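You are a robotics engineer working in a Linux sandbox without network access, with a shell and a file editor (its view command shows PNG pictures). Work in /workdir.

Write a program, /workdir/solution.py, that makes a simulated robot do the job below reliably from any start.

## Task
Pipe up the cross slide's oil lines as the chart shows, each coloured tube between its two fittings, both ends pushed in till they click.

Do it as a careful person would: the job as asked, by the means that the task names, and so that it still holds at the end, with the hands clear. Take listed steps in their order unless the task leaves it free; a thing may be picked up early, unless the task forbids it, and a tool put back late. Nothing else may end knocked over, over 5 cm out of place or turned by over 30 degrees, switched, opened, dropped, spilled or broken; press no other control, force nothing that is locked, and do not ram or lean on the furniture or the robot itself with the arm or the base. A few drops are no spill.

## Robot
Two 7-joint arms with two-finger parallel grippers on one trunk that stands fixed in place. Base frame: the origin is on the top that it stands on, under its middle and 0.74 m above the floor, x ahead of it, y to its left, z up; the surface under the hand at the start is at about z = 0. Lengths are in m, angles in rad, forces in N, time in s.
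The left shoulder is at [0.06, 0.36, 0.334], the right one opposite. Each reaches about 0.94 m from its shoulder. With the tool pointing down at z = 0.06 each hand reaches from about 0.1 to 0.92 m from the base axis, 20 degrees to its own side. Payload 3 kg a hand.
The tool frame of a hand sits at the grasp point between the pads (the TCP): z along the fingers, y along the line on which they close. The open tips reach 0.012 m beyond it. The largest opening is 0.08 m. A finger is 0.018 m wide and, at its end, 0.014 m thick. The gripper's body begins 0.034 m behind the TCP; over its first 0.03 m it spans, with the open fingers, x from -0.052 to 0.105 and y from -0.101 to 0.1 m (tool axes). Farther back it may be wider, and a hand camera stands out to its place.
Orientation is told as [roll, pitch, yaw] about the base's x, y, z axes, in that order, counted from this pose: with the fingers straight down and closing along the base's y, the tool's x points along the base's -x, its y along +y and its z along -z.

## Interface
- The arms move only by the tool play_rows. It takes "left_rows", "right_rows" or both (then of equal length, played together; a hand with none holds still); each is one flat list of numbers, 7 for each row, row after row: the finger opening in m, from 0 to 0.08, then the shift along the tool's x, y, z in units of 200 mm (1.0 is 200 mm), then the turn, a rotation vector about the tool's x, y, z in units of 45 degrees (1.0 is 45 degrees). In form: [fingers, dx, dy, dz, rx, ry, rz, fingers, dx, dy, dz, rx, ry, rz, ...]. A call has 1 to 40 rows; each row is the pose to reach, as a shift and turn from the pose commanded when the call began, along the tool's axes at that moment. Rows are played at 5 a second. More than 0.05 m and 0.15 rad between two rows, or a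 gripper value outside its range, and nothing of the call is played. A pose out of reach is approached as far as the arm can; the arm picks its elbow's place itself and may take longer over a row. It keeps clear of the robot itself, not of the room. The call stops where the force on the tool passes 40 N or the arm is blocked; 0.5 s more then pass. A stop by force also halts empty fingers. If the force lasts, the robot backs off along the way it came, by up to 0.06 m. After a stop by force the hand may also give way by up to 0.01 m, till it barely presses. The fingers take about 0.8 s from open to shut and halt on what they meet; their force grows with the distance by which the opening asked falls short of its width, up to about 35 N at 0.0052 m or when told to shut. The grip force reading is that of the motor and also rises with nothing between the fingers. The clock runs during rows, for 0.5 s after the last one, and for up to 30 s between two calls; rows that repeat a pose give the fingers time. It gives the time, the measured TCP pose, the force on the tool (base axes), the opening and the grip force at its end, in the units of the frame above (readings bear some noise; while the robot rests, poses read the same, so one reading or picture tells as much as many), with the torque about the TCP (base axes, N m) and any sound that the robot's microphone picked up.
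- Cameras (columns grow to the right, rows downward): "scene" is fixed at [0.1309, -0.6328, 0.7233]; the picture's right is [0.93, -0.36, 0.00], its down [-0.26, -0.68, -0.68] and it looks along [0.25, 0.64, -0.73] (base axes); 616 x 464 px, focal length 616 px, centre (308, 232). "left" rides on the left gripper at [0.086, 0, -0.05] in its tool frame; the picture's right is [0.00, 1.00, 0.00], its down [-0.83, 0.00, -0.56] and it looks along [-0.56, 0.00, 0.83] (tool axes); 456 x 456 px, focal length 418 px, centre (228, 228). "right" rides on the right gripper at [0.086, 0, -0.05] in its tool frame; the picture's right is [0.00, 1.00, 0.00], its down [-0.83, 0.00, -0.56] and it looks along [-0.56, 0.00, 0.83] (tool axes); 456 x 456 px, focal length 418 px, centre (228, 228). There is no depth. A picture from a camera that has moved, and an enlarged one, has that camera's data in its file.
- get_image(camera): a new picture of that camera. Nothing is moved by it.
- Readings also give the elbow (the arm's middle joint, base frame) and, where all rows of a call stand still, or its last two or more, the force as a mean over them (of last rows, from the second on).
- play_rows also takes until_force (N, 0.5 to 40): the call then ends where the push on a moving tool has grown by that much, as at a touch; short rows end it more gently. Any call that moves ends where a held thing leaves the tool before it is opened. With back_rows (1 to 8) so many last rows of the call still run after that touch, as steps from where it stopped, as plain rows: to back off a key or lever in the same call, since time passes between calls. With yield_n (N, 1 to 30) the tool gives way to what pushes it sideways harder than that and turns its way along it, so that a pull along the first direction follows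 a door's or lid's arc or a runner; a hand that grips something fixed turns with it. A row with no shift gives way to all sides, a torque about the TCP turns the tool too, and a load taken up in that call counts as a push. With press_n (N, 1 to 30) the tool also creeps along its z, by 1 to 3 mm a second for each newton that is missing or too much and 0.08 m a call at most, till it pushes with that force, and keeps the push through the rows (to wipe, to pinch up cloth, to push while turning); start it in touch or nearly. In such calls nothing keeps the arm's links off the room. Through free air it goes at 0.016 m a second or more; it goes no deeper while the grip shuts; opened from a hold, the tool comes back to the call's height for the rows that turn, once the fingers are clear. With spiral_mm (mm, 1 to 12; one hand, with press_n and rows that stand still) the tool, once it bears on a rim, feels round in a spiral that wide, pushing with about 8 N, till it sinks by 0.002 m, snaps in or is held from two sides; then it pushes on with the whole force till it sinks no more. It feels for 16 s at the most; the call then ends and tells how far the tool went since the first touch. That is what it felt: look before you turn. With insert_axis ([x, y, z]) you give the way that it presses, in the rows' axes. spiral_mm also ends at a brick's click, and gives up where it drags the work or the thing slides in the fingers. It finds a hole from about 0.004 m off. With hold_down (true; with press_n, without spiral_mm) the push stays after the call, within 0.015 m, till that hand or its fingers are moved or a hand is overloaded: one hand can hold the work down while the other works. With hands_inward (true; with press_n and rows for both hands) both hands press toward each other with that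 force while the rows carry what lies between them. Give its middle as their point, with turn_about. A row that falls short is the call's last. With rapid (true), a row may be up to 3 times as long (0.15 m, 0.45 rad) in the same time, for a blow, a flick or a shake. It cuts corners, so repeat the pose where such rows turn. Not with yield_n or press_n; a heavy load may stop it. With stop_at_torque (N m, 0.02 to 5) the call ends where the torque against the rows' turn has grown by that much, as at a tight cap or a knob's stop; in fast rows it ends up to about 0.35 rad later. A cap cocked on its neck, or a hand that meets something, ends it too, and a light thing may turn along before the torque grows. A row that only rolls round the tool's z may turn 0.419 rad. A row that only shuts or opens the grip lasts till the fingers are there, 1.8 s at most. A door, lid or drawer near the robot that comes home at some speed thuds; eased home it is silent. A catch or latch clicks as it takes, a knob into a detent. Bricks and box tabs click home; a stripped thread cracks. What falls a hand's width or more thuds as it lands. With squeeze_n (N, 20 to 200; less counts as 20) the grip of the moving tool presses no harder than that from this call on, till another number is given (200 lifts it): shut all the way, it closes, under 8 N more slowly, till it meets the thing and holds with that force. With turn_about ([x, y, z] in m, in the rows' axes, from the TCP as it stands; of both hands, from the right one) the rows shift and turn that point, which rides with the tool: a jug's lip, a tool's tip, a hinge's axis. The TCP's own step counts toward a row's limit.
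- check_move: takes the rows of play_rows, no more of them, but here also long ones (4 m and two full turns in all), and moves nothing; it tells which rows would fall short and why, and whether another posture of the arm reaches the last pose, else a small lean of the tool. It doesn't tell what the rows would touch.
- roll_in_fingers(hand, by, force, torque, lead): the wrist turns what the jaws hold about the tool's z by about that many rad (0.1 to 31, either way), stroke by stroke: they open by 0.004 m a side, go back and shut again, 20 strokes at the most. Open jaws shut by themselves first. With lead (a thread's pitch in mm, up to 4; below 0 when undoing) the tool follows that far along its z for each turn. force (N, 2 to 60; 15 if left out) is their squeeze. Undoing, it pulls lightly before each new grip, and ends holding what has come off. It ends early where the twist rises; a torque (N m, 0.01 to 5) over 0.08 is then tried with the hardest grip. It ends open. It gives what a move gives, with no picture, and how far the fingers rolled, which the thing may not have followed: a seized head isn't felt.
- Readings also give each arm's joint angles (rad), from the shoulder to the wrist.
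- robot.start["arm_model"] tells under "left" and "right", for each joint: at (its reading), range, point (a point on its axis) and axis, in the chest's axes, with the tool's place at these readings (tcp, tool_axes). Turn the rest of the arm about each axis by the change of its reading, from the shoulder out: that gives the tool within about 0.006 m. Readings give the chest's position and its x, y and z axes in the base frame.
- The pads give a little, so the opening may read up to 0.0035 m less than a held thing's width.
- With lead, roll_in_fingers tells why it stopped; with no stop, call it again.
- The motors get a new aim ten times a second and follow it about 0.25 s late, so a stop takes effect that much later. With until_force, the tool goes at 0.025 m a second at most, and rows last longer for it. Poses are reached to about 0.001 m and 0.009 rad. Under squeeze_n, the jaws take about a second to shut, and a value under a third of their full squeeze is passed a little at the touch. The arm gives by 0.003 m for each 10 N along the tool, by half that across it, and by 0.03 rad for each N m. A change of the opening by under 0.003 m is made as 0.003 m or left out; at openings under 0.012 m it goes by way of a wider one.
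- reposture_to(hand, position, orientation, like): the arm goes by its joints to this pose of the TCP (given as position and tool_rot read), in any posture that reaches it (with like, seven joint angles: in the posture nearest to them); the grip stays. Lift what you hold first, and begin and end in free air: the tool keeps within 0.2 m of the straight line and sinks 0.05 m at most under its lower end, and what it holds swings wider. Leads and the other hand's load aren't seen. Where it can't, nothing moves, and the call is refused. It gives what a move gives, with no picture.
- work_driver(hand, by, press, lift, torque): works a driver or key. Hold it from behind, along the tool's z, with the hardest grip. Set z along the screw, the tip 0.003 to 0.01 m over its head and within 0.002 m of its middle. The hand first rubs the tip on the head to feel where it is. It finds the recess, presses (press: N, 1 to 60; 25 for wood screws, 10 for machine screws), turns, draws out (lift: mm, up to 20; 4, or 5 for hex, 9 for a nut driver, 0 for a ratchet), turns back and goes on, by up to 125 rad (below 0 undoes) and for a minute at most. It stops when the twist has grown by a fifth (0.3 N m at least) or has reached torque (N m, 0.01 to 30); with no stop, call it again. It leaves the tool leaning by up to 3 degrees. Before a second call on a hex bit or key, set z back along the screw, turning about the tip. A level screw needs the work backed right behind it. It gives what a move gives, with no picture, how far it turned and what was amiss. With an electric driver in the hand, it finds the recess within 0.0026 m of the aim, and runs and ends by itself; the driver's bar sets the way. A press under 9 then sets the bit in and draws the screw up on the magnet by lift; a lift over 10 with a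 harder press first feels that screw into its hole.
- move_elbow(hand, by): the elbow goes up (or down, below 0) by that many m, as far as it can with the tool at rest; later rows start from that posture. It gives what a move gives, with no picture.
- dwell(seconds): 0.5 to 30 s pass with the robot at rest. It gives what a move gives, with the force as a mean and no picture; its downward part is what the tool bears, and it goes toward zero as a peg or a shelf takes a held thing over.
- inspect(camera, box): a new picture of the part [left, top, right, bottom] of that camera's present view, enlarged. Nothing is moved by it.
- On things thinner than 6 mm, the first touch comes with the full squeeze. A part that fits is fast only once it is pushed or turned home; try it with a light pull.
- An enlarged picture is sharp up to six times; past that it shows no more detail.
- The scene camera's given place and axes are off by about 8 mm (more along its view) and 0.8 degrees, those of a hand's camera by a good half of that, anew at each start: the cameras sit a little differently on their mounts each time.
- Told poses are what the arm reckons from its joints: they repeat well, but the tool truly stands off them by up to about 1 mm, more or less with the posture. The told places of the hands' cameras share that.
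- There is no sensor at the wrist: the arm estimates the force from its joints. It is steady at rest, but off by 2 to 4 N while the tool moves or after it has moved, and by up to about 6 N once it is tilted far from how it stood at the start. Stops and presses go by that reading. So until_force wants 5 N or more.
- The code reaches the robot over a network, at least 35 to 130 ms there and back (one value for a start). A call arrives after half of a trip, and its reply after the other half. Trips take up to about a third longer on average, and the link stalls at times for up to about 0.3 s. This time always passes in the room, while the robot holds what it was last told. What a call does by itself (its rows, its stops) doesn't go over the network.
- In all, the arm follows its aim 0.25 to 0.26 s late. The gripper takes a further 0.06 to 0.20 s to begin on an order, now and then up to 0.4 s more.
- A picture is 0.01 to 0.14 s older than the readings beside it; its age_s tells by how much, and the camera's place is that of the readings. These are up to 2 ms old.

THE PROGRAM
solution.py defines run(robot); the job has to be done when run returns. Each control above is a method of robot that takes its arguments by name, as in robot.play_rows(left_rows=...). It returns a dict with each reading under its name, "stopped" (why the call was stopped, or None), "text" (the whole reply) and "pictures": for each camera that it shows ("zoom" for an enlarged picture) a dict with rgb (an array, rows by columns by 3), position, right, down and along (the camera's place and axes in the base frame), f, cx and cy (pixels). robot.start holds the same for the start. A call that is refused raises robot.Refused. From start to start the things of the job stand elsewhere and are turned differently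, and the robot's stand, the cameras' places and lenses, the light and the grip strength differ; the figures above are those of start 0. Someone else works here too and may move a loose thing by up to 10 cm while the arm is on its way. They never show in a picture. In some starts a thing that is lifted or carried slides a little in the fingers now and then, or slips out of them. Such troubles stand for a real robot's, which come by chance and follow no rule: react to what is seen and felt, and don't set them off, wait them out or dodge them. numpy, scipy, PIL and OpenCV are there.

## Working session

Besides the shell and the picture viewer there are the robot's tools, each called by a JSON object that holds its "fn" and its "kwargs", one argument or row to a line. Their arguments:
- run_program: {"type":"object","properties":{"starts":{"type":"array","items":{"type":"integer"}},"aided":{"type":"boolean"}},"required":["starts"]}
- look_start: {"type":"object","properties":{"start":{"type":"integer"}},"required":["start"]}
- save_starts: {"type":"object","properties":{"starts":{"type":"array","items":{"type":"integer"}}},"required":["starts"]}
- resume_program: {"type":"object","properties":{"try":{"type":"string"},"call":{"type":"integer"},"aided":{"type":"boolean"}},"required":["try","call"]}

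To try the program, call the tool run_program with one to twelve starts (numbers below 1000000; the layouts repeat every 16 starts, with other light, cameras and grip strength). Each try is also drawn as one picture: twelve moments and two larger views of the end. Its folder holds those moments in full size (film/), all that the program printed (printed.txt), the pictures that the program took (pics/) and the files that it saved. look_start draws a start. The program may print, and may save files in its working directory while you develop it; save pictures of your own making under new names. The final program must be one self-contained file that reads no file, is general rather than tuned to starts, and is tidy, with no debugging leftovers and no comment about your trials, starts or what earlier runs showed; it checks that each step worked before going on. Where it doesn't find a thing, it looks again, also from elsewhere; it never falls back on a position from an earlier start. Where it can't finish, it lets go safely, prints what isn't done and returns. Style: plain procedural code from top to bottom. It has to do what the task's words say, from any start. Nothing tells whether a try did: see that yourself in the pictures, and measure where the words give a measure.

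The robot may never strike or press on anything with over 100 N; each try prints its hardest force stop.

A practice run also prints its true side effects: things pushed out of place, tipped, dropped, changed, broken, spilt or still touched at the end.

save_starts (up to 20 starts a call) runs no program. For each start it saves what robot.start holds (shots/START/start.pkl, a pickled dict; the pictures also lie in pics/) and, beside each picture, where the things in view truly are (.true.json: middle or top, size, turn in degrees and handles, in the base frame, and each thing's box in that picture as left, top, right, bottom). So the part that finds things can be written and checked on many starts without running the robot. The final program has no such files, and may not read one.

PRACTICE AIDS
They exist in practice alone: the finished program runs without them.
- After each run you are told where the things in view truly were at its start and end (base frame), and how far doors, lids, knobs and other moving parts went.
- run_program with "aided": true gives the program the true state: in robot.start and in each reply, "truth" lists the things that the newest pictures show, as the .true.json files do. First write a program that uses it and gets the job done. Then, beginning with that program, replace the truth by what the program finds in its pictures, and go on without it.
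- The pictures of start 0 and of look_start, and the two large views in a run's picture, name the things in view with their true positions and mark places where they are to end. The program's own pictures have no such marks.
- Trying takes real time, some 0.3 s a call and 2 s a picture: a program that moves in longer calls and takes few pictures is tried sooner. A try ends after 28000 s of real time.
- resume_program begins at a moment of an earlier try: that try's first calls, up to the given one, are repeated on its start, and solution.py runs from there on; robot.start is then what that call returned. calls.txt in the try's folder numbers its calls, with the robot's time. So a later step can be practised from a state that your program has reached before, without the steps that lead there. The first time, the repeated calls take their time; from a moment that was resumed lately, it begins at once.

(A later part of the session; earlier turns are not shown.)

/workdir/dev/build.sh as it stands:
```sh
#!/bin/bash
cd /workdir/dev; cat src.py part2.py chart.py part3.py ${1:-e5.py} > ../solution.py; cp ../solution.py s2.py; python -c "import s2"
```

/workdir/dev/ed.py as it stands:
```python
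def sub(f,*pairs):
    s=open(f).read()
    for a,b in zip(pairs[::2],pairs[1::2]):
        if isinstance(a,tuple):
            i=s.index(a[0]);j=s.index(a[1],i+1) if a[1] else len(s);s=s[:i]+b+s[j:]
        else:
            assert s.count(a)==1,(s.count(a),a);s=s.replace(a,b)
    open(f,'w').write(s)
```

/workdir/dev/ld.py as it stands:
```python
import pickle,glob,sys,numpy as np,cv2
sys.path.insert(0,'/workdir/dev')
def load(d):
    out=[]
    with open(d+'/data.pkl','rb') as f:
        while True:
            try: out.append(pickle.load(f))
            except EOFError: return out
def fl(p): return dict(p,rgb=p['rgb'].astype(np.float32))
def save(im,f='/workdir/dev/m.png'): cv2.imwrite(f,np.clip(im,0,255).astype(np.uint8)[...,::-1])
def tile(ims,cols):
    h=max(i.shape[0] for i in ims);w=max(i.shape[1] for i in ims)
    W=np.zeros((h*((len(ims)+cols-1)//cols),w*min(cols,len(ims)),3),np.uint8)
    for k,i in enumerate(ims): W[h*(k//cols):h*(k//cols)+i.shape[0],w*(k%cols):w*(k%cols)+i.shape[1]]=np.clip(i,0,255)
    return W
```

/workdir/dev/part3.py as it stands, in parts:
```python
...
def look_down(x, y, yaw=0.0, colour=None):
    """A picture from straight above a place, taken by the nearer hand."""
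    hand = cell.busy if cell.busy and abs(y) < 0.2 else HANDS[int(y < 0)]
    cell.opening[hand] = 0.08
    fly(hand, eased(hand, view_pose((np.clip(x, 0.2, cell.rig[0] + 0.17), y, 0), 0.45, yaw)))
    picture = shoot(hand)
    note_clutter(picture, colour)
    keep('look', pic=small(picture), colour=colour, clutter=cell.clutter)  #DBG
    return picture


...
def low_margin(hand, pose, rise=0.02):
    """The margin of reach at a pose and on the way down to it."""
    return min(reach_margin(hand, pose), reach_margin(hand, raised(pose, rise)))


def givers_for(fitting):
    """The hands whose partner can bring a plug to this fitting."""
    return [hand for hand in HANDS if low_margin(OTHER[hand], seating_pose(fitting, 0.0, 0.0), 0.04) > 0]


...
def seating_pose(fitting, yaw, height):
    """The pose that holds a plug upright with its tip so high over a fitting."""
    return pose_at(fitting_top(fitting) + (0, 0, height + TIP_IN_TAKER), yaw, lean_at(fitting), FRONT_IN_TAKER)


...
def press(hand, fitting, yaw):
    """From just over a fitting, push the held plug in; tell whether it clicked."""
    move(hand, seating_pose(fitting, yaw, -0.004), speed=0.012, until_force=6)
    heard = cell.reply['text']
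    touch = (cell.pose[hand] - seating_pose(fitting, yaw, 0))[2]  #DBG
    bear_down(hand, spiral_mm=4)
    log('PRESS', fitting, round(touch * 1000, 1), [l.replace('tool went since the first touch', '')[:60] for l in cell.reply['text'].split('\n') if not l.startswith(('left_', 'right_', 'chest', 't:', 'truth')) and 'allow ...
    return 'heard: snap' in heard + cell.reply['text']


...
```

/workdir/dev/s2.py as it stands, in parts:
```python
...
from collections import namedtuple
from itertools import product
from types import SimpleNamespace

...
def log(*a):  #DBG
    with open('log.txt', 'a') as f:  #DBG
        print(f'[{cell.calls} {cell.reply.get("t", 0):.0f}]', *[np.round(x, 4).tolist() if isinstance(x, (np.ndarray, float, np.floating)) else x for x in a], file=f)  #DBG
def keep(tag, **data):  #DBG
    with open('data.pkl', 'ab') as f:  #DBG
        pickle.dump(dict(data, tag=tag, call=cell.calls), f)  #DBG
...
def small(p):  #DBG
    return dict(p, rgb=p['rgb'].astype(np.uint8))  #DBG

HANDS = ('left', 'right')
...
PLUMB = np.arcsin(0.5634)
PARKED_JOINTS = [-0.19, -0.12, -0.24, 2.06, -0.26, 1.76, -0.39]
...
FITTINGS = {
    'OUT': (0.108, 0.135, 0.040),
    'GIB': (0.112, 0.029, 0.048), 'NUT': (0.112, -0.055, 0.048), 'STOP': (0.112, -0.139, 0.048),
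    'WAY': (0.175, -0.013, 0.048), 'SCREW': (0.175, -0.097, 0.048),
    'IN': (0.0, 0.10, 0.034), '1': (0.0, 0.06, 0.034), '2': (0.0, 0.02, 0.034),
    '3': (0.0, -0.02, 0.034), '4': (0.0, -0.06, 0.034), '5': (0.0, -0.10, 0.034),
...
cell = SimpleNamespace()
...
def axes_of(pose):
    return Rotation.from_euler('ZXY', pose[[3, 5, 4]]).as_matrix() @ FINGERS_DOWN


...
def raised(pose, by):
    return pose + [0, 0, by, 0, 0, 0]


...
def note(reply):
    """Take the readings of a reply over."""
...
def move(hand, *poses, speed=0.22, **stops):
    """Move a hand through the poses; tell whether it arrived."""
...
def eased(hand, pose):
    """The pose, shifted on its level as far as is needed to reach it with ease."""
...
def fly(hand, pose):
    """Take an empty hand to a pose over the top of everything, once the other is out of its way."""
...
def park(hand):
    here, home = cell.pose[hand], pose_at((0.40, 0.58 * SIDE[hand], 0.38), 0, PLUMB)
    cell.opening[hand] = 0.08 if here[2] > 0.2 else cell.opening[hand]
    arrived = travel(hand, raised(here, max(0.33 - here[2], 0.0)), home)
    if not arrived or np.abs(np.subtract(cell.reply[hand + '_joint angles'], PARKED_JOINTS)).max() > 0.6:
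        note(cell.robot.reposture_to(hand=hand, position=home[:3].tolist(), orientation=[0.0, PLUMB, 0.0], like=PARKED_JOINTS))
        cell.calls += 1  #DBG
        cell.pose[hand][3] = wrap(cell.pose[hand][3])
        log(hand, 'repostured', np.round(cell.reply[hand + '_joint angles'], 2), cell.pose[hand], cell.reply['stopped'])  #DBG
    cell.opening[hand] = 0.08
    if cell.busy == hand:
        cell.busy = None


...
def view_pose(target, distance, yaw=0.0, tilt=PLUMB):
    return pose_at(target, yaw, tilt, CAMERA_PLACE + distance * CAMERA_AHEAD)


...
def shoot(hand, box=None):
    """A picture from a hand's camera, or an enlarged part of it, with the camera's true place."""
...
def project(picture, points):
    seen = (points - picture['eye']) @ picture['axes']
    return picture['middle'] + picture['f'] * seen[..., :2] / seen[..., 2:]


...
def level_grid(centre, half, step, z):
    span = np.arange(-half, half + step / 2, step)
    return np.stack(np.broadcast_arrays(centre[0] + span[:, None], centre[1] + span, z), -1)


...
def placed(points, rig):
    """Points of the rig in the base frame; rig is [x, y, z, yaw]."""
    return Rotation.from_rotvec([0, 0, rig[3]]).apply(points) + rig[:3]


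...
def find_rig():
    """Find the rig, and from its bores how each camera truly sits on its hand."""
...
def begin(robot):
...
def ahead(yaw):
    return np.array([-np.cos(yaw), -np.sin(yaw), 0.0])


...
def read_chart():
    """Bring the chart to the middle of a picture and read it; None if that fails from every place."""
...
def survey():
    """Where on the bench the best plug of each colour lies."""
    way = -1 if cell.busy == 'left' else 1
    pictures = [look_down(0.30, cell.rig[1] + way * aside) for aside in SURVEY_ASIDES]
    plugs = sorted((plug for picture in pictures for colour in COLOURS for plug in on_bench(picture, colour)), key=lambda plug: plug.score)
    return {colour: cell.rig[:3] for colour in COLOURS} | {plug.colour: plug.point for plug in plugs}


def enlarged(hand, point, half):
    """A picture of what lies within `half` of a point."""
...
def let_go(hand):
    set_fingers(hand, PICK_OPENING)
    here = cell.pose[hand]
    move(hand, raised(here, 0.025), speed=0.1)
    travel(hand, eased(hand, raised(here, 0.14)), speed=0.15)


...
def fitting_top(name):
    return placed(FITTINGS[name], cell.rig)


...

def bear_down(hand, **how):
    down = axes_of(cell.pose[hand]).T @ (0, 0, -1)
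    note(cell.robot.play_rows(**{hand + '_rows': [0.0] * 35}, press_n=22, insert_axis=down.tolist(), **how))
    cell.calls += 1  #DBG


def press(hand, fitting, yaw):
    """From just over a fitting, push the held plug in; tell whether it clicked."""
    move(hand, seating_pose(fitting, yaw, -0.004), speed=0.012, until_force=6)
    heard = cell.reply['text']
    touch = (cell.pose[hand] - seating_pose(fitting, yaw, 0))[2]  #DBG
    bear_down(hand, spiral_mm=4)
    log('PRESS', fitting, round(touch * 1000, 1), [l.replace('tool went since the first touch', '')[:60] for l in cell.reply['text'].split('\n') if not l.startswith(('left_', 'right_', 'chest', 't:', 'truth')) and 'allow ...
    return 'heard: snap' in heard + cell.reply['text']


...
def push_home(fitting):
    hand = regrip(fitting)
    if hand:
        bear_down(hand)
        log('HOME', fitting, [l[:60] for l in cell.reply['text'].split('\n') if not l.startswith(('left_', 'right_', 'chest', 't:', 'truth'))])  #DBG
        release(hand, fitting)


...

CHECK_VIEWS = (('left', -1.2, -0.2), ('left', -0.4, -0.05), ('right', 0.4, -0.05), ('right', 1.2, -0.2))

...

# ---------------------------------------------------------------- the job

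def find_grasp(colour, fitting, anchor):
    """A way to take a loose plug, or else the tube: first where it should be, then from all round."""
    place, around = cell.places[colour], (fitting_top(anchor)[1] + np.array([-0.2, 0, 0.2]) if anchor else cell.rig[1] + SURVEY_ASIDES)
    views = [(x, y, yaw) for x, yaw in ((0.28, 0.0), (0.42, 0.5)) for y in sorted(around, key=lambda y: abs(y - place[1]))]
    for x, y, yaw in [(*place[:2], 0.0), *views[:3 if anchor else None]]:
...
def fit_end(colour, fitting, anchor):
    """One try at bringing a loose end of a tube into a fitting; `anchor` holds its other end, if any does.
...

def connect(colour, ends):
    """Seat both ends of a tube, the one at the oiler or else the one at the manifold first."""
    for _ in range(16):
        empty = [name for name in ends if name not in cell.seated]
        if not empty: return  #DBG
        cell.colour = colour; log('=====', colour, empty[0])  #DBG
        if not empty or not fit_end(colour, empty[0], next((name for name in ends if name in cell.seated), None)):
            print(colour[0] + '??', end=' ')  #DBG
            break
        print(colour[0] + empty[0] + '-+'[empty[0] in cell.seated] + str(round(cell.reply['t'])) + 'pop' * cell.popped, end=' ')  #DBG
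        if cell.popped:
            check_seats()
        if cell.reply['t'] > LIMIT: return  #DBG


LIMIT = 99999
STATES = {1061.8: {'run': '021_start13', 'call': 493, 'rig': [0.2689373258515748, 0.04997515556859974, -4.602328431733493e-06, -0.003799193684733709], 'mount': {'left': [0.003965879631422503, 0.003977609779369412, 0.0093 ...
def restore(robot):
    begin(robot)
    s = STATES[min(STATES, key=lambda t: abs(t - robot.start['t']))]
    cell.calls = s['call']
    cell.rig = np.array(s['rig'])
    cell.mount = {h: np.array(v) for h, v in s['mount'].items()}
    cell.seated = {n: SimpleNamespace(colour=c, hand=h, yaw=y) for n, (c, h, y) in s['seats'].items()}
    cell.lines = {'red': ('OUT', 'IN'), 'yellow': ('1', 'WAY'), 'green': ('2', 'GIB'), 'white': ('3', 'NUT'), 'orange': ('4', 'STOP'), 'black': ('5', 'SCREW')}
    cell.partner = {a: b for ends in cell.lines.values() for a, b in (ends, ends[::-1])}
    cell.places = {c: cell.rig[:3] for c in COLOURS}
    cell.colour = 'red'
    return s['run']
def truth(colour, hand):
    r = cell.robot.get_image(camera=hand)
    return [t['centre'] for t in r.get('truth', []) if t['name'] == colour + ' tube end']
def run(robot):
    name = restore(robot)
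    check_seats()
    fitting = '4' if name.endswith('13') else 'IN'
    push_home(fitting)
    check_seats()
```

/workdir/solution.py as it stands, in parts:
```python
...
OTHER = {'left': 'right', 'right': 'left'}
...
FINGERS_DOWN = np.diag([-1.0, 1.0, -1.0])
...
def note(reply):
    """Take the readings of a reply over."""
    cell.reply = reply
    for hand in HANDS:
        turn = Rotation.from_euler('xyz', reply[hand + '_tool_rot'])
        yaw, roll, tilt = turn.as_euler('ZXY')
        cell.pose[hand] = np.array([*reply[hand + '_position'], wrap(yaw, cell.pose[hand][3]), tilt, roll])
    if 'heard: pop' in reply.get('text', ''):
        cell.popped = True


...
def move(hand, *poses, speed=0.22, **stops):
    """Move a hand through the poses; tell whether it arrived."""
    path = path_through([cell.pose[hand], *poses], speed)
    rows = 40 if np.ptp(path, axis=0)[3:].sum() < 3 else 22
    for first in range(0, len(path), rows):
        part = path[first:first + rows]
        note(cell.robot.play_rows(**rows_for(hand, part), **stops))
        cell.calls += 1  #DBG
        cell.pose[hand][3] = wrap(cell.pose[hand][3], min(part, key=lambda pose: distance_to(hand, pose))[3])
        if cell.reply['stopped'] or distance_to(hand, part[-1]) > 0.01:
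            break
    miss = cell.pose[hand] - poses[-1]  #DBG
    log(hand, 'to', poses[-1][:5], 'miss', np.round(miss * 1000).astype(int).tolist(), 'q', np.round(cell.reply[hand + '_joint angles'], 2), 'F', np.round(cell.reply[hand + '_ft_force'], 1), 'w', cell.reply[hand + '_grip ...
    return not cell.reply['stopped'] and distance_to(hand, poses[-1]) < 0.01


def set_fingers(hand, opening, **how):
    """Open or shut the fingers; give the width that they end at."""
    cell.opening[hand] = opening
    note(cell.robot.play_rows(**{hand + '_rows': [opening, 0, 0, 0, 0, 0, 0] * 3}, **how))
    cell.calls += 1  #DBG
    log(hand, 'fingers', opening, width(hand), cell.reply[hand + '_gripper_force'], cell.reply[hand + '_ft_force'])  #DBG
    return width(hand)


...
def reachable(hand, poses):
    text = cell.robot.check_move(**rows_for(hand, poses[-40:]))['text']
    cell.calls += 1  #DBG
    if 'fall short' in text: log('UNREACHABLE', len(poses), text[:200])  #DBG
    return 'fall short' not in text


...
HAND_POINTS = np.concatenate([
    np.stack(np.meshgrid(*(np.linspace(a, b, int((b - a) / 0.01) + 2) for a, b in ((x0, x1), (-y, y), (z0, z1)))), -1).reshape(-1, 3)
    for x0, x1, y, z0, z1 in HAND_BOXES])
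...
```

```bash
cd /workdir/dev; cat > p3.py <<'E'
from ed import sub
sub('part3.py',
("def bear_down(", "def press("),
'''def bear_down(hand):
    down = axes_of(cell.pose[hand]).T @ (0, 0, -1)
    note(cell.robot.play_rows(**{hand + '_rows': [0.0] * 35}, press_n=22, spiral_mm=4, insert_axis=down.tolist()))
    cell.calls += 1  #DBG


''',
"bear_down(hand, spiral_mm=4)", "bear_down(hand)",
("CHECK_VIEWS =", "# ---------------------------------------------------------------- the job"),
'''CHECK_VIEWS = (('left', -0.9, -0.2), ('left', -0.3, -0.05), ('right', 0.3, -0.05), ('right', 0.9, -0.2))


def hexagon_edges(radius, low, high, spin):
    """Short pieces of the edges of an upright hexagon, as pairs of ends."""
    corners = np.array([radius * ahead(spin + turn) for turn in np.radians(np.arange(0, 361, 60))])
    foot, head = corners + (0, 0, low), corners + (0, 0, high)
    edges = ((foot[:-1], foot[1:]), (head[:-1], head[1:]), (foot[1:], head[1:]))
    lines = np.concatenate([np.linspace(start, end, 5, axis=1) for start, end in edges])
    return np.stack([lines[:, :-1], lines[:, 1:]], 2).reshape(-1, 2, 3)


def with_slopes(picture, point):
    """The picture, with the change of its colours for each millimetre at a point."""
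    per_mm = np.float32(0.001 * picture['f'] / np.linalg.norm(picture['eye'] - point))
    soft = cv2.GaussianBlur(np.log(picture['rgb'] + 20), (0, 0), 0.25 * float(per_mm))
    return dict(picture, slopes=[per_mm * np.gradient(soft, axis=axis) for axis in (1, 0)])


def outline_fit(picture, top, edges, shifts, leans):
    """How well the near edges of a solid on a fitting show, for each of some shifts and leans."""
    middles, sight = edges.mean(1), (picture['eye'] - top)[:2]
    near = middles[:, :2] @ sight > -0.35 * np.linalg.norm(sight) * np.linalg.norm(middles[:, :2], axis=1)
    along = np.diff(project(picture, top + edges[near]), axis=1)[:, 0]
    along /= np.linalg.norm(along, axis=1, keepdims=True)
    points = top + middles[near] + shifts[:, None] + leans[:, None] * (middles[near, 2:] + 0.004)
    pixels = (project(picture, points) - 0.5).astype(np.float32)
    right, down = (cv2.remap(slope, pixels, None, cv2.INTER_LINEAR) for slope in picture['slopes'])
    across = np.linalg.norm(right * along[:, 1:] - down * along[:, :1], axis=2)
    askew = np.linalg.norm(right * along[:, :1] + down * along[:, 1:], axis=2)
    return ((across - askew) / (across + askew + 0.25)).mean(1)


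def seat_state(pictures, top):
    """How plainly a plug shows in a fitting, and how far it stands out of it."""
    slips, leans = (level_grid((0, 0), half, step, 0.0).reshape(-1, 3) for half, step in ((0.0026, 0.0002), (0.12, 0.024)))
    lifts, leans = map(np.array, zip(*product(np.arange(-0.001, 0.0081, 0.0005)[:, None] * (0, 0, 1), leans)))
    fitting = hexagon_edges(0.0085, -0.0087, 0.0, cell.rig[3] + np.pi / 6)
    plugs = [hexagon_edges(0.0068, 0.0009, 0.0219, spin) for spin in np.radians(np.arange(0, 60, 7.5))]
    fits, weights = [], []
    for picture in pictures:
        picture = with_slopes(picture, top)
        lined_up = outline_fit(picture, top, fitting, slips, 0 * slips)
        fits.append([outline_fit(picture, top + slips[lined_up.argmax()], plug, lifts, leans) for plug in plugs])
        weights.append(max(lined_up.max(), 0.01) ** 2)
    fit = np.average(fits, 0, weights).max(0)
    return fit.max(), lifts[fit.argmax(), 2]


def check_seats():
    """Look at the seated plugs; forget those that are out, and give the fittings where one stands too high."""
    pictures = {name: [] for name in cell.seated}
    for hand, yaw, tilt in CHECK_VIEWS[::-1 if cell.busy == 'right' else 1]:
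        cell.opening[hand] = 0.08
        fly(hand, eased(hand, view_pose(placed((0.07, 0, 0.05), cell.rig), 0.35, yaw, tilt)))
        keep('whole', pic=small(shoot(hand)), truth=cell.reply.get('truth'))  #DBG
        for name in pictures:
            pictures[name].append(enlarged(hand, fitting_top(name) + (0, 0, 0.01), 0.03))
    keep('check', pics={n: [small(p) for p in v] for n, v in pictures.items()}, seated={n: s.colour for n, s in cell.seated.items()}, rig=cell.rig, truth=cell.reply.get('truth'))  #DBG
    states = {name: seat_state(views, fitting_top(name)) for name, views in pictures.items()}
    log('CHECK', ' '.join(f'{n}:{s[0]:.2f}/{s[1] * 1000:.1f}' for n, s in states.items()))  #DBG
    print('check', *[f'{n}:{s[0]:.2f}/{s[1] * 1000:.1f}' for n, s in states.items() if s[0] < 0.3 or s[1] > 0.0012], end='; ')  #DBG
    cell.seated = {name: seat for name, seat in cell.seated.items() if states[name][0] > 0.21}
    cell.popped = False
    return [name for name in cell.seated if states[name][1] > 0.0012]


''',
"""# ---------------------------------------------------------------- the job

""", """# ---------------------------------------------------------------- the job

PATIENCE = 2200


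""",
("def connect(", None),
'''def connect(colour, ends):
    """Seat both ends of a tube, the one at the oiler or else the one at the manifold first."""
    for _ in range(14):
        empty = [name for name in ends if name not in cell.seated]
        if not empty or cell.reply['t'] > PATIENCE:
            break
        cell.colour = colour; log('=====', colour, empty[0])  #DBG
        if not fit_end(colour, empty[0], next((name for name in ends if name in cell.seated), None)):
            print(colour[0] + '??', end=' ')  #DBG
            break
        print(colour[0] + empty[0] + '-+'[empty[0] in cell.seated] + str(round(cell.reply['t'])) + 'pop' * cell.popped, end=' ')  #DBG
        if cell.popped:
            check_seats()


def pipe_up():
    """Do the job; give what is left undone, in words."""
    for hand in HANDS:
        park(hand)
    if not (find_rig() or find_rig()):
        return 'no tube is fitted, since the fittings were not found'
    lines = read_chart()
    if lines is None:
        return 'no tube is fitted, since the chart could not be read'
    if lines != {'red': ('OUT', 'IN'), 'yellow': ('1', 'WAY'), 'green': ('2', 'GIB'), 'white': ('3', 'NUT'), 'orange': ('4', 'STOP'), 'black': ('5', 'SCREW')}: print('CHART', lines)  #DBG
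    cell.partner = {near: far for ends in lines.values() for near, far in (ends, ends[::-1])}
    cell.places = survey()
    nearest_first = sorted(lines, key=lambda colour: abs(cell.places[colour][1] - cell.rig[1]))
    too_high = []
    for _ in range(6):
        for fitting in too_high:
            push_home(fitting)
        for colour in nearest_first:
            connect(colour, lines[colour])
        too_high = check_seats()
        undone = [f'the {colour} tube is not home in {name}' for colour, ends in lines.items() for name in ends
                  if name in too_high or name not in cell.seated]
        if not undone: break  #DBG
        if cell.reply['t'] > PATIENCE + 100: break  #DBG
        if not undone:
            break
    return ', '.join(undone)


def stand_clear():
    """Let down whatever is still held, and park both hands."""
    for hand in sorted(HANDS, key=lambda hand: hand != cell.busy):
        if cell.opening[hand] == 0:
            move(hand, raised(cell.pose[hand], min(0.08 - cell.pose[hand][2], 0)), speed=0.025, until_force=6)
            let_go(hand)
        park(hand)


def run(robot):
    begin(robot)
    try:
        undone = pipe_up()
    except robot.Refused as refusal:
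        undone = f'the lines at {[name for name in FITTINGS if name not in cell.seated]}, since a call was refused: {refusal}'
    stand_clear()
    print(f'Not done: {undone}.' if undone else 'All six lines are piped up.')
''')
sub('src.py',
"""        note(cell.robot.reposture_to(hand=hand, position=home[:3].tolist(), orientation=[0.0, PLUMB, 0.0], like=PARKED_JOINTS))
""","""        with suppress(cell.robot.Refused):
            note(cell.robot.reposture_to(hand=hand, position=home[:3].tolist(), orientation=[0.0, PLUMB, 0.0], like=PARKED_JOINTS))
""",
"from itertools import product\n", "from contextlib import suppress\nfrom itertools import product\n")
E
python p3.py; : > e0.py; sed -i 's/e5.py/e0.py/' build.sh; ./build.sh; python -m pyflakes ../solution.py; cat > t20.py <<'E'
from ld import *
from s2 import *
import time
for d in sys.argv[1:]:
  for e in [e for e in load(d) if e['tag']=='check']:
    cell.rig=e['rig'];t0=time.time()
    for n in e['pics']:
        top=fitting_top(n)
        T=[t for t in e['truth'] or [] if 'tube end' in t['name'] and np.linalg.norm(np.array(t['centre'])-top-[0,0,.011])<0.008]
        r=seat_state([fl(p) for p in e['pics'][n]],top)
        print(n,round((T[0]['centre'][2]-FITTINGS[n][2]-0.010)*1000) if T else None,'%.2f/%.1f'%(r[0],r[1]*1000),end='; ')
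    print(time.time()-t0)
E
python t20.py ../runs/026_start13 ../runs/027_start15
```

```text
5 None 0.50/0.5; SCREW None 0.43/0.0; 1 0 0.42/0.0; WAY 0 0.40/0.0; OUT 0 0.45/0.0; IN 0 0.47/0.0; 4 4 0.45/3.5; STOP 0 0.49/0.5; 2 0 0.41/0.0; GIB 0 0.53/0.5; 3 0 0.42/0.0; NUT 0 0.28/-0.5; 5.924057960510254
5 None 0.49/0.5; SCREW None 0.52/0.0; 1 0 0.42/0.0; WAY 0 0.42/0.0; OUT 0 0.47/0.0; IN 0 0.46/0.0; 4 0 0.42/0.0; STOP 0 0.49/0.0; 2 0 0.49/0.0; GIB 0 0.55/0.5; 3 0 0.43/0.5; NUT 0 0.26/0.0; 6.447025537490845
5 None 0.50/1.0; SCREW None 0.58/0.0; 4 0 0.43/0.0; STOP 0 0.50/0.0; 1 1 0.48/1.0; WAY 6 0.46/6.5; OUT None 0.09/-1.0; IN None 0.10/2.0; 2 None 0.12/1.5; GIB None 0.10/-1.0; 3 None 0.13/1.5; NUT None 0.11/-1.0; 6.18928861618042
5 None 0.49/1.0; SCREW None 0.58/0.0; 4 0 0.45/0.0; STOP 0 0.49/0.0; 1 1 0.48/1.0; WAY 6 0.48/6.5; OUT None 0.10/-1.0; IN None 0.10/2.0; 2 None 0.11/2.5; GIB None 0.10/-1.0; 3 None 0.14/2.0; NUT None 0.11/-1.0; 6.103991270065308
python3.13: No module named pyflakes
```

```bash
cd /workdir/dev; sed -i 's/states\[name\]\[0\] > 0.21/states[name][0] > 0.19/' part3.py; ./build.sh; cat > mock.py <<'E'
"""Kinematic smoke test: python mock.py FILE SEEDS..."""
import sys,os,importlib.util,numpy as np,time
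from types import SimpleNamespace
from scipy.spatial.transform import Rotation as R
spec=importlib.util.spec_from_file_location('sol',sys.argv[1]);S=importlib.util.module_from_spec(spec);spec.loader.exec_module(S)
os.makedirs('/tmp/mock',exist_ok=True);os.chdir('/tmp/mock')
if hasattr(S,'keep'): S.keep=lambda *a,**k:None
class Robot:
    class Refused(Exception): pass
    def __init__(s,rng):
        s.rng=rng;s.t=0;s.p={'left':np.array([.52,.3,.33]),'right':np.array([.56,-.11,.25])};s.A={h:S.FINGERS_DOWN.copy() for h in s.p};s.w={h:.08 for h in s.p};s.start=s.reply();s.worst=(1,None)
    def reply(s,text='',stopped=None):
        r=dict(t=s.t,text=text,stopped=stopped)
        for h in s.p:
            r.update({h+'_position':s.p[h].tolist(),h+'_tool_rot':R.from_matrix(s.A[h]@S.FINGERS_DOWN).as_euler('xyz').tolist(),h+'_gripper_width':s.w[h],h+'_gripper_force':0,h+'_ft_force':[0,0,0],h+'_joint angles':S.PARKED_JOINTS})
        return r
    def play_rows(s,**k):
        text='';stop=None
        for h in s.p:
            if h+'_rows' in k:
                rows=np.reshape(k[h+'_rows'],(-1,7));assert 1<=len(rows)<=40
                P=np.r_[[[0,0,0]],rows[:,1:4]*.2];Q=R.from_rotvec(np.r_[[[0,0,0]],rows[:,4:]*np.pi/4])
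                assert np.linalg.norm(np.diff(P,axis=0),axis=1).max()<=.05 and (Q[:-1].inv()*Q[1:]).magnitude().max()<=.15 and 0<=rows[0,0]<=.08
                n=len(rows)-1
                if 'until_force' in k and s.rng.random()<.15: n=0;stop='uf'
                for i in range(0,n+1,2):
                    pts=S.HAND_POINTS@(s.A[h]@Q[i+1].as_matrix()).T+s.p[h]+s.A[h]@P[i+1]
                    if hasattr(S.cell,'rig') and pts[:,0].max()>S.cell.rig[0]+.45: print('WALL',h,pts[:,0].max().round(3),[f.name for f in __import__('traceback').extract_stack()[-6:-1]])
                s.p[h]=s.p[h]+s.A[h]@P[n+1];s.A[h]=s.A[h]@Q[n+1].as_matrix();s.t+=.5+.2*len(rows)
                if rows[0,0]>0: s.w[h]=rows[0,0]
                elif s.w[h]>.0165: s.w[h]=s.rng.choice([.0112,0,.002,.0164],p=[.88,.04,.04,.04])
                elif s.rng.random()<.01: s.w[h]=0
        if 'press_n' in k and s.rng.random()<.6: text='heard: snap'
        if s.rng.random()<.003: text+='heard: pop'
        return s.reply(text,stop)
    def check_move(s,**k): return dict(text='fall short' if s.rng.random()<.05 else '')
    def pic(s,h,key):
        A=s.A[h];d=A@np.array([-.826,0,-.563])
        return dict(s.reply(),pictures={key:dict(rgb=s.rng.integers(90,110,(456,456,3),dtype=np.uint8),position=s.p[h]+A@S.CAMERA_PLACE,right=A[:,1],down=d,along=A@S.CAMERA_AHEAD,f=418,cx=228,cy=228)})
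    def get_image(s,camera): return s.pic(camera if camera!='scene' else 'left',camera)
    def inspect(s,camera,box):
        assert all(type(v) is int and 0<=v<=456 for v in box),box
        return s.pic(camera,'zoom')
    def reposture_to(s,**k): raise s.Refused('no')
for seed in map(int,sys.argv[2:]):
    rng=np.random.default_rng(seed);vars(S.cell).pop('rig',None)
    def find_rig(): S.cell.rig=np.array([rng.choice([.27,.32]),rng.choice([0,.05,.15]),0,0]);return True
    def on_bench(picture,colour,score=S.plug_score):
        if rng.random()<.35: return []
        p=picture['eye']+rng.uniform(-.1,.1,3);p[2]=.006
        return [SimpleNamespace(colour=colour,point=p,yaw=rng.uniform(-3,3),is_plug=score is S.plug_score,score=.7,clutter=0.)]
    S.find_rig=find_rig;S.on_bench=on_bench
    S.read_chart=lambda:{'red':('OUT','IN'),'yellow':('1','WAY'),'green':('2','GIB'),'white':('3','NUT'),'orange':('4','STOP'),'black':('5','SCREW')}
    S.finds_in=lambda picture,colour,score,centre,half,step,yaws:[SimpleNamespace(colour=colour,point=centre,yaw=yaws[15],is_plug=True,score=.7,clutter=0.)]*(rng.random()<.9)
    S.seat_state=lambda p,t:(rng.choice([.5,.1],p=[.95,.05]),rng.choice([0,.003],p=[.93,.07]))
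    S.note_clutter=lambda *a:None
    t0=time.time();S.run(Robot(rng));print(time.time()-t0)
E
timeout 550 python mock.py /workdir/solution.py 1 2 2>&1 | cut -c1-1500 | tail -30
```

```text
w3+75 wNUT-108 wNUT-167 wNUT-185 wNUT-231 wNUT+282 o4-316 o4+399 oSTOP-455 oSTOP-487 oSTOP-539 oSTOP-571 oSTOP-610 oSTOP-633 oSTOP-686 oSTOP-739 oSTOP-785 oSTOP-832 oSTOP+897 y1-922 y1-926 y1+990 yWAY-996 yWAY-1030 yWAY-1041 yWAY-1070pop check NUT:0.50/3.0 4:0.50/3.0; yWAY-1112 yWAY-1117 yWAY-1149 yWAY-1167 yWAY+1231 b5-1264 b5-1285 b5+1354 bSCREW+1414 rOUT+1487 rIN+1550pop check 4:0.50/3.0 STOP:0.50/3.0 OUT:0.50/3.0; g2-1583 g2-1595 g2-1610pop check 4:0.10/0.0 5:0.10/3.0 OUT:0.50/3.0; g2-1656 g2-1717pop check OUT:0.50/3.0; g2-1753 WALL left 0.734 ['find_grasp', 'look_down', 'fly', 'travel', 'move']
WALL left 0.746 ['find_grasp', 'look_down', 'fly', 'travel', 'move']
WALL left 0.741 ['find_grasp', 'look_down', 'fly', 'travel', 'move']
WALL left 0.72 ['find_grasp', 'look_down', 'fly', 'travel', 'move']
g2-1771 g2-1781 g2+1858 gGIB-1932 gGIB-1942 gGIB-1952 gGIB-1966 gGIB-1996 check; o4-2056 o4+2115 b5-2146 b5-2176 b5+2232 check WAY:0.10/3.0 IN:0.10/0.0; check NUT:0.50/3.0; check; check; Not done: the red tube is not home in IN, the yellow tube is not home in WAY, the green tube is not home in GIB.
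45.63211369514465
w3-52 w3-84 w3+162 wNUT-167 wNUT-212 wNUT-272 wNUT-294 wNUT+363 b5-393 b5-412 b5+474 bSCREW-495 bSCREW-507 bSCREW-583 bSCREW-595 bSCREW+657 g2-694 g2+777 gGIB-803 gGIB-840 gGIB+903 y1-912 y1-916 y1-920pop check 5:0.10/0.0; y1-966 y1+1047 yWAY-1061 yWAY-1066 yWAY-1095 yWAY-1130 yWAY-1159 yWAY-1191 yWAY-1229 yWAY+1289 o4-1322 o4-1355 o4+1423 oSTOP-1460 oSTOP-1498 oSTOP-1522 oSTOP+1571 Traceback (most recent call last):
  File "/workdir/dev/mock.py", line 57, in <module>
    t0=time.time();S.run(Robot(rng));print(time.time()-t0)
                   ~~~~~^^^^^^^^^^^^
  File "/workdir/solution.py", line 1221, in run
    undone = pipe_up()
  File "/workdir/solution.py", line 1198, in pipe_up
    connect(colour, lines[colour])
    ~~~~~~~^^^^^^^^^^^^^^^^^^^^^^^
  File "/workdir/solution.py", line 1172, in connect
    if not fit_end(colour, empty[0], next((name for name in ends if name in cell.seated), None)):
           ~~~~~~~^^^^^^^^^^^^^^^^^^^^^^^^^^^^^^^^^^^^^^^^^^^^^^^^^^^^^^^^^^^^^^^^^^^^^^^^^^^^^^
  File "/workdir/solution.py", line 1155, in fit_end
    insert(OTHER[giver], colour, fitting, anchor)
    ~~~~~~^^^^^^^^^^^^^^^^^^^^^^^^^^^^^^^^^^^^^^^
  File "/workdir/solution.py", line 1119, in insert
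    cell.places[colour], yaw = lay_out(hand, fitting)
                               ~~~~~~~^^^^^^^^^^^^^^^
  File "/workdir/solution.py", line 844, in lay_out
    spot = free_spot(fitting_top(fitting), (0.25,), (0.0,), cell.partner[fitting], hand, hanging, 0.04, twist)
  File "/workdir/solution.py", line 800, in free_spot
    reach, giver = max((low_margin(hand, grasp_pose(hand, spot, GIVING_GRASPS[0])), hand) for hand in givers)
                   ~~~^^^^^^^^^^^^^^^^^^^^^^^^^^^^^^^^^^^^^^^^^^^^^^^^^^^^^^^^^^^^^^^^^^^^^^^^^^^^^^^^^^^^^^^
ValueError: max() iterable argument is empty
```

```bash
cd /workdir/dev; cat > p4.py <<'E'
from ed import sub
sub('part3.py',
"""    return [hand for hand in HANDS if low_margin(OTHER[hand], seating_pose(fitting, 0.0, 0.0), 0.04) > 0]
""","""    margins = {hand: low_margin(OTHER[hand], seating_pose(fitting, 0.0, 0.0), 0.04) for hand in HANDS}
    return [hand for hand in HANDS if margins[hand] >= min(0, max(margins.values()))]
""",
"cell.rig[0] + 0.17", "cell.rig[0] + 0.15")
E
python p4.py; ./build.sh; (timeout 280 python mock.py /workdir/solution.py 2 3 4 > /tmp/m1.txt 2>&1 &  timeout 280 python mock.py /workdir/solution.py 5 6 7 > /tmp/m2.txt 2>&1; wait); cat /tmp/m1.txt /tmp/m2.txt | grep -o -E "WALL.*|Traceback.*|Error.*|Not done.*|All six.*" | sort | uniq -c | cut -c1-200
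```

```text
      4 All six lines are piped up.
      1 Not done: the red tube is not home in IN, the yellow tube is not home in WAY.
      1 Not done: the yellow tube is not home in 1, the yellow tube is not home in WAY, the green tube is not home in 2, the green tube is not home in GIB, the orange tube is not home in STOP, the bla
```

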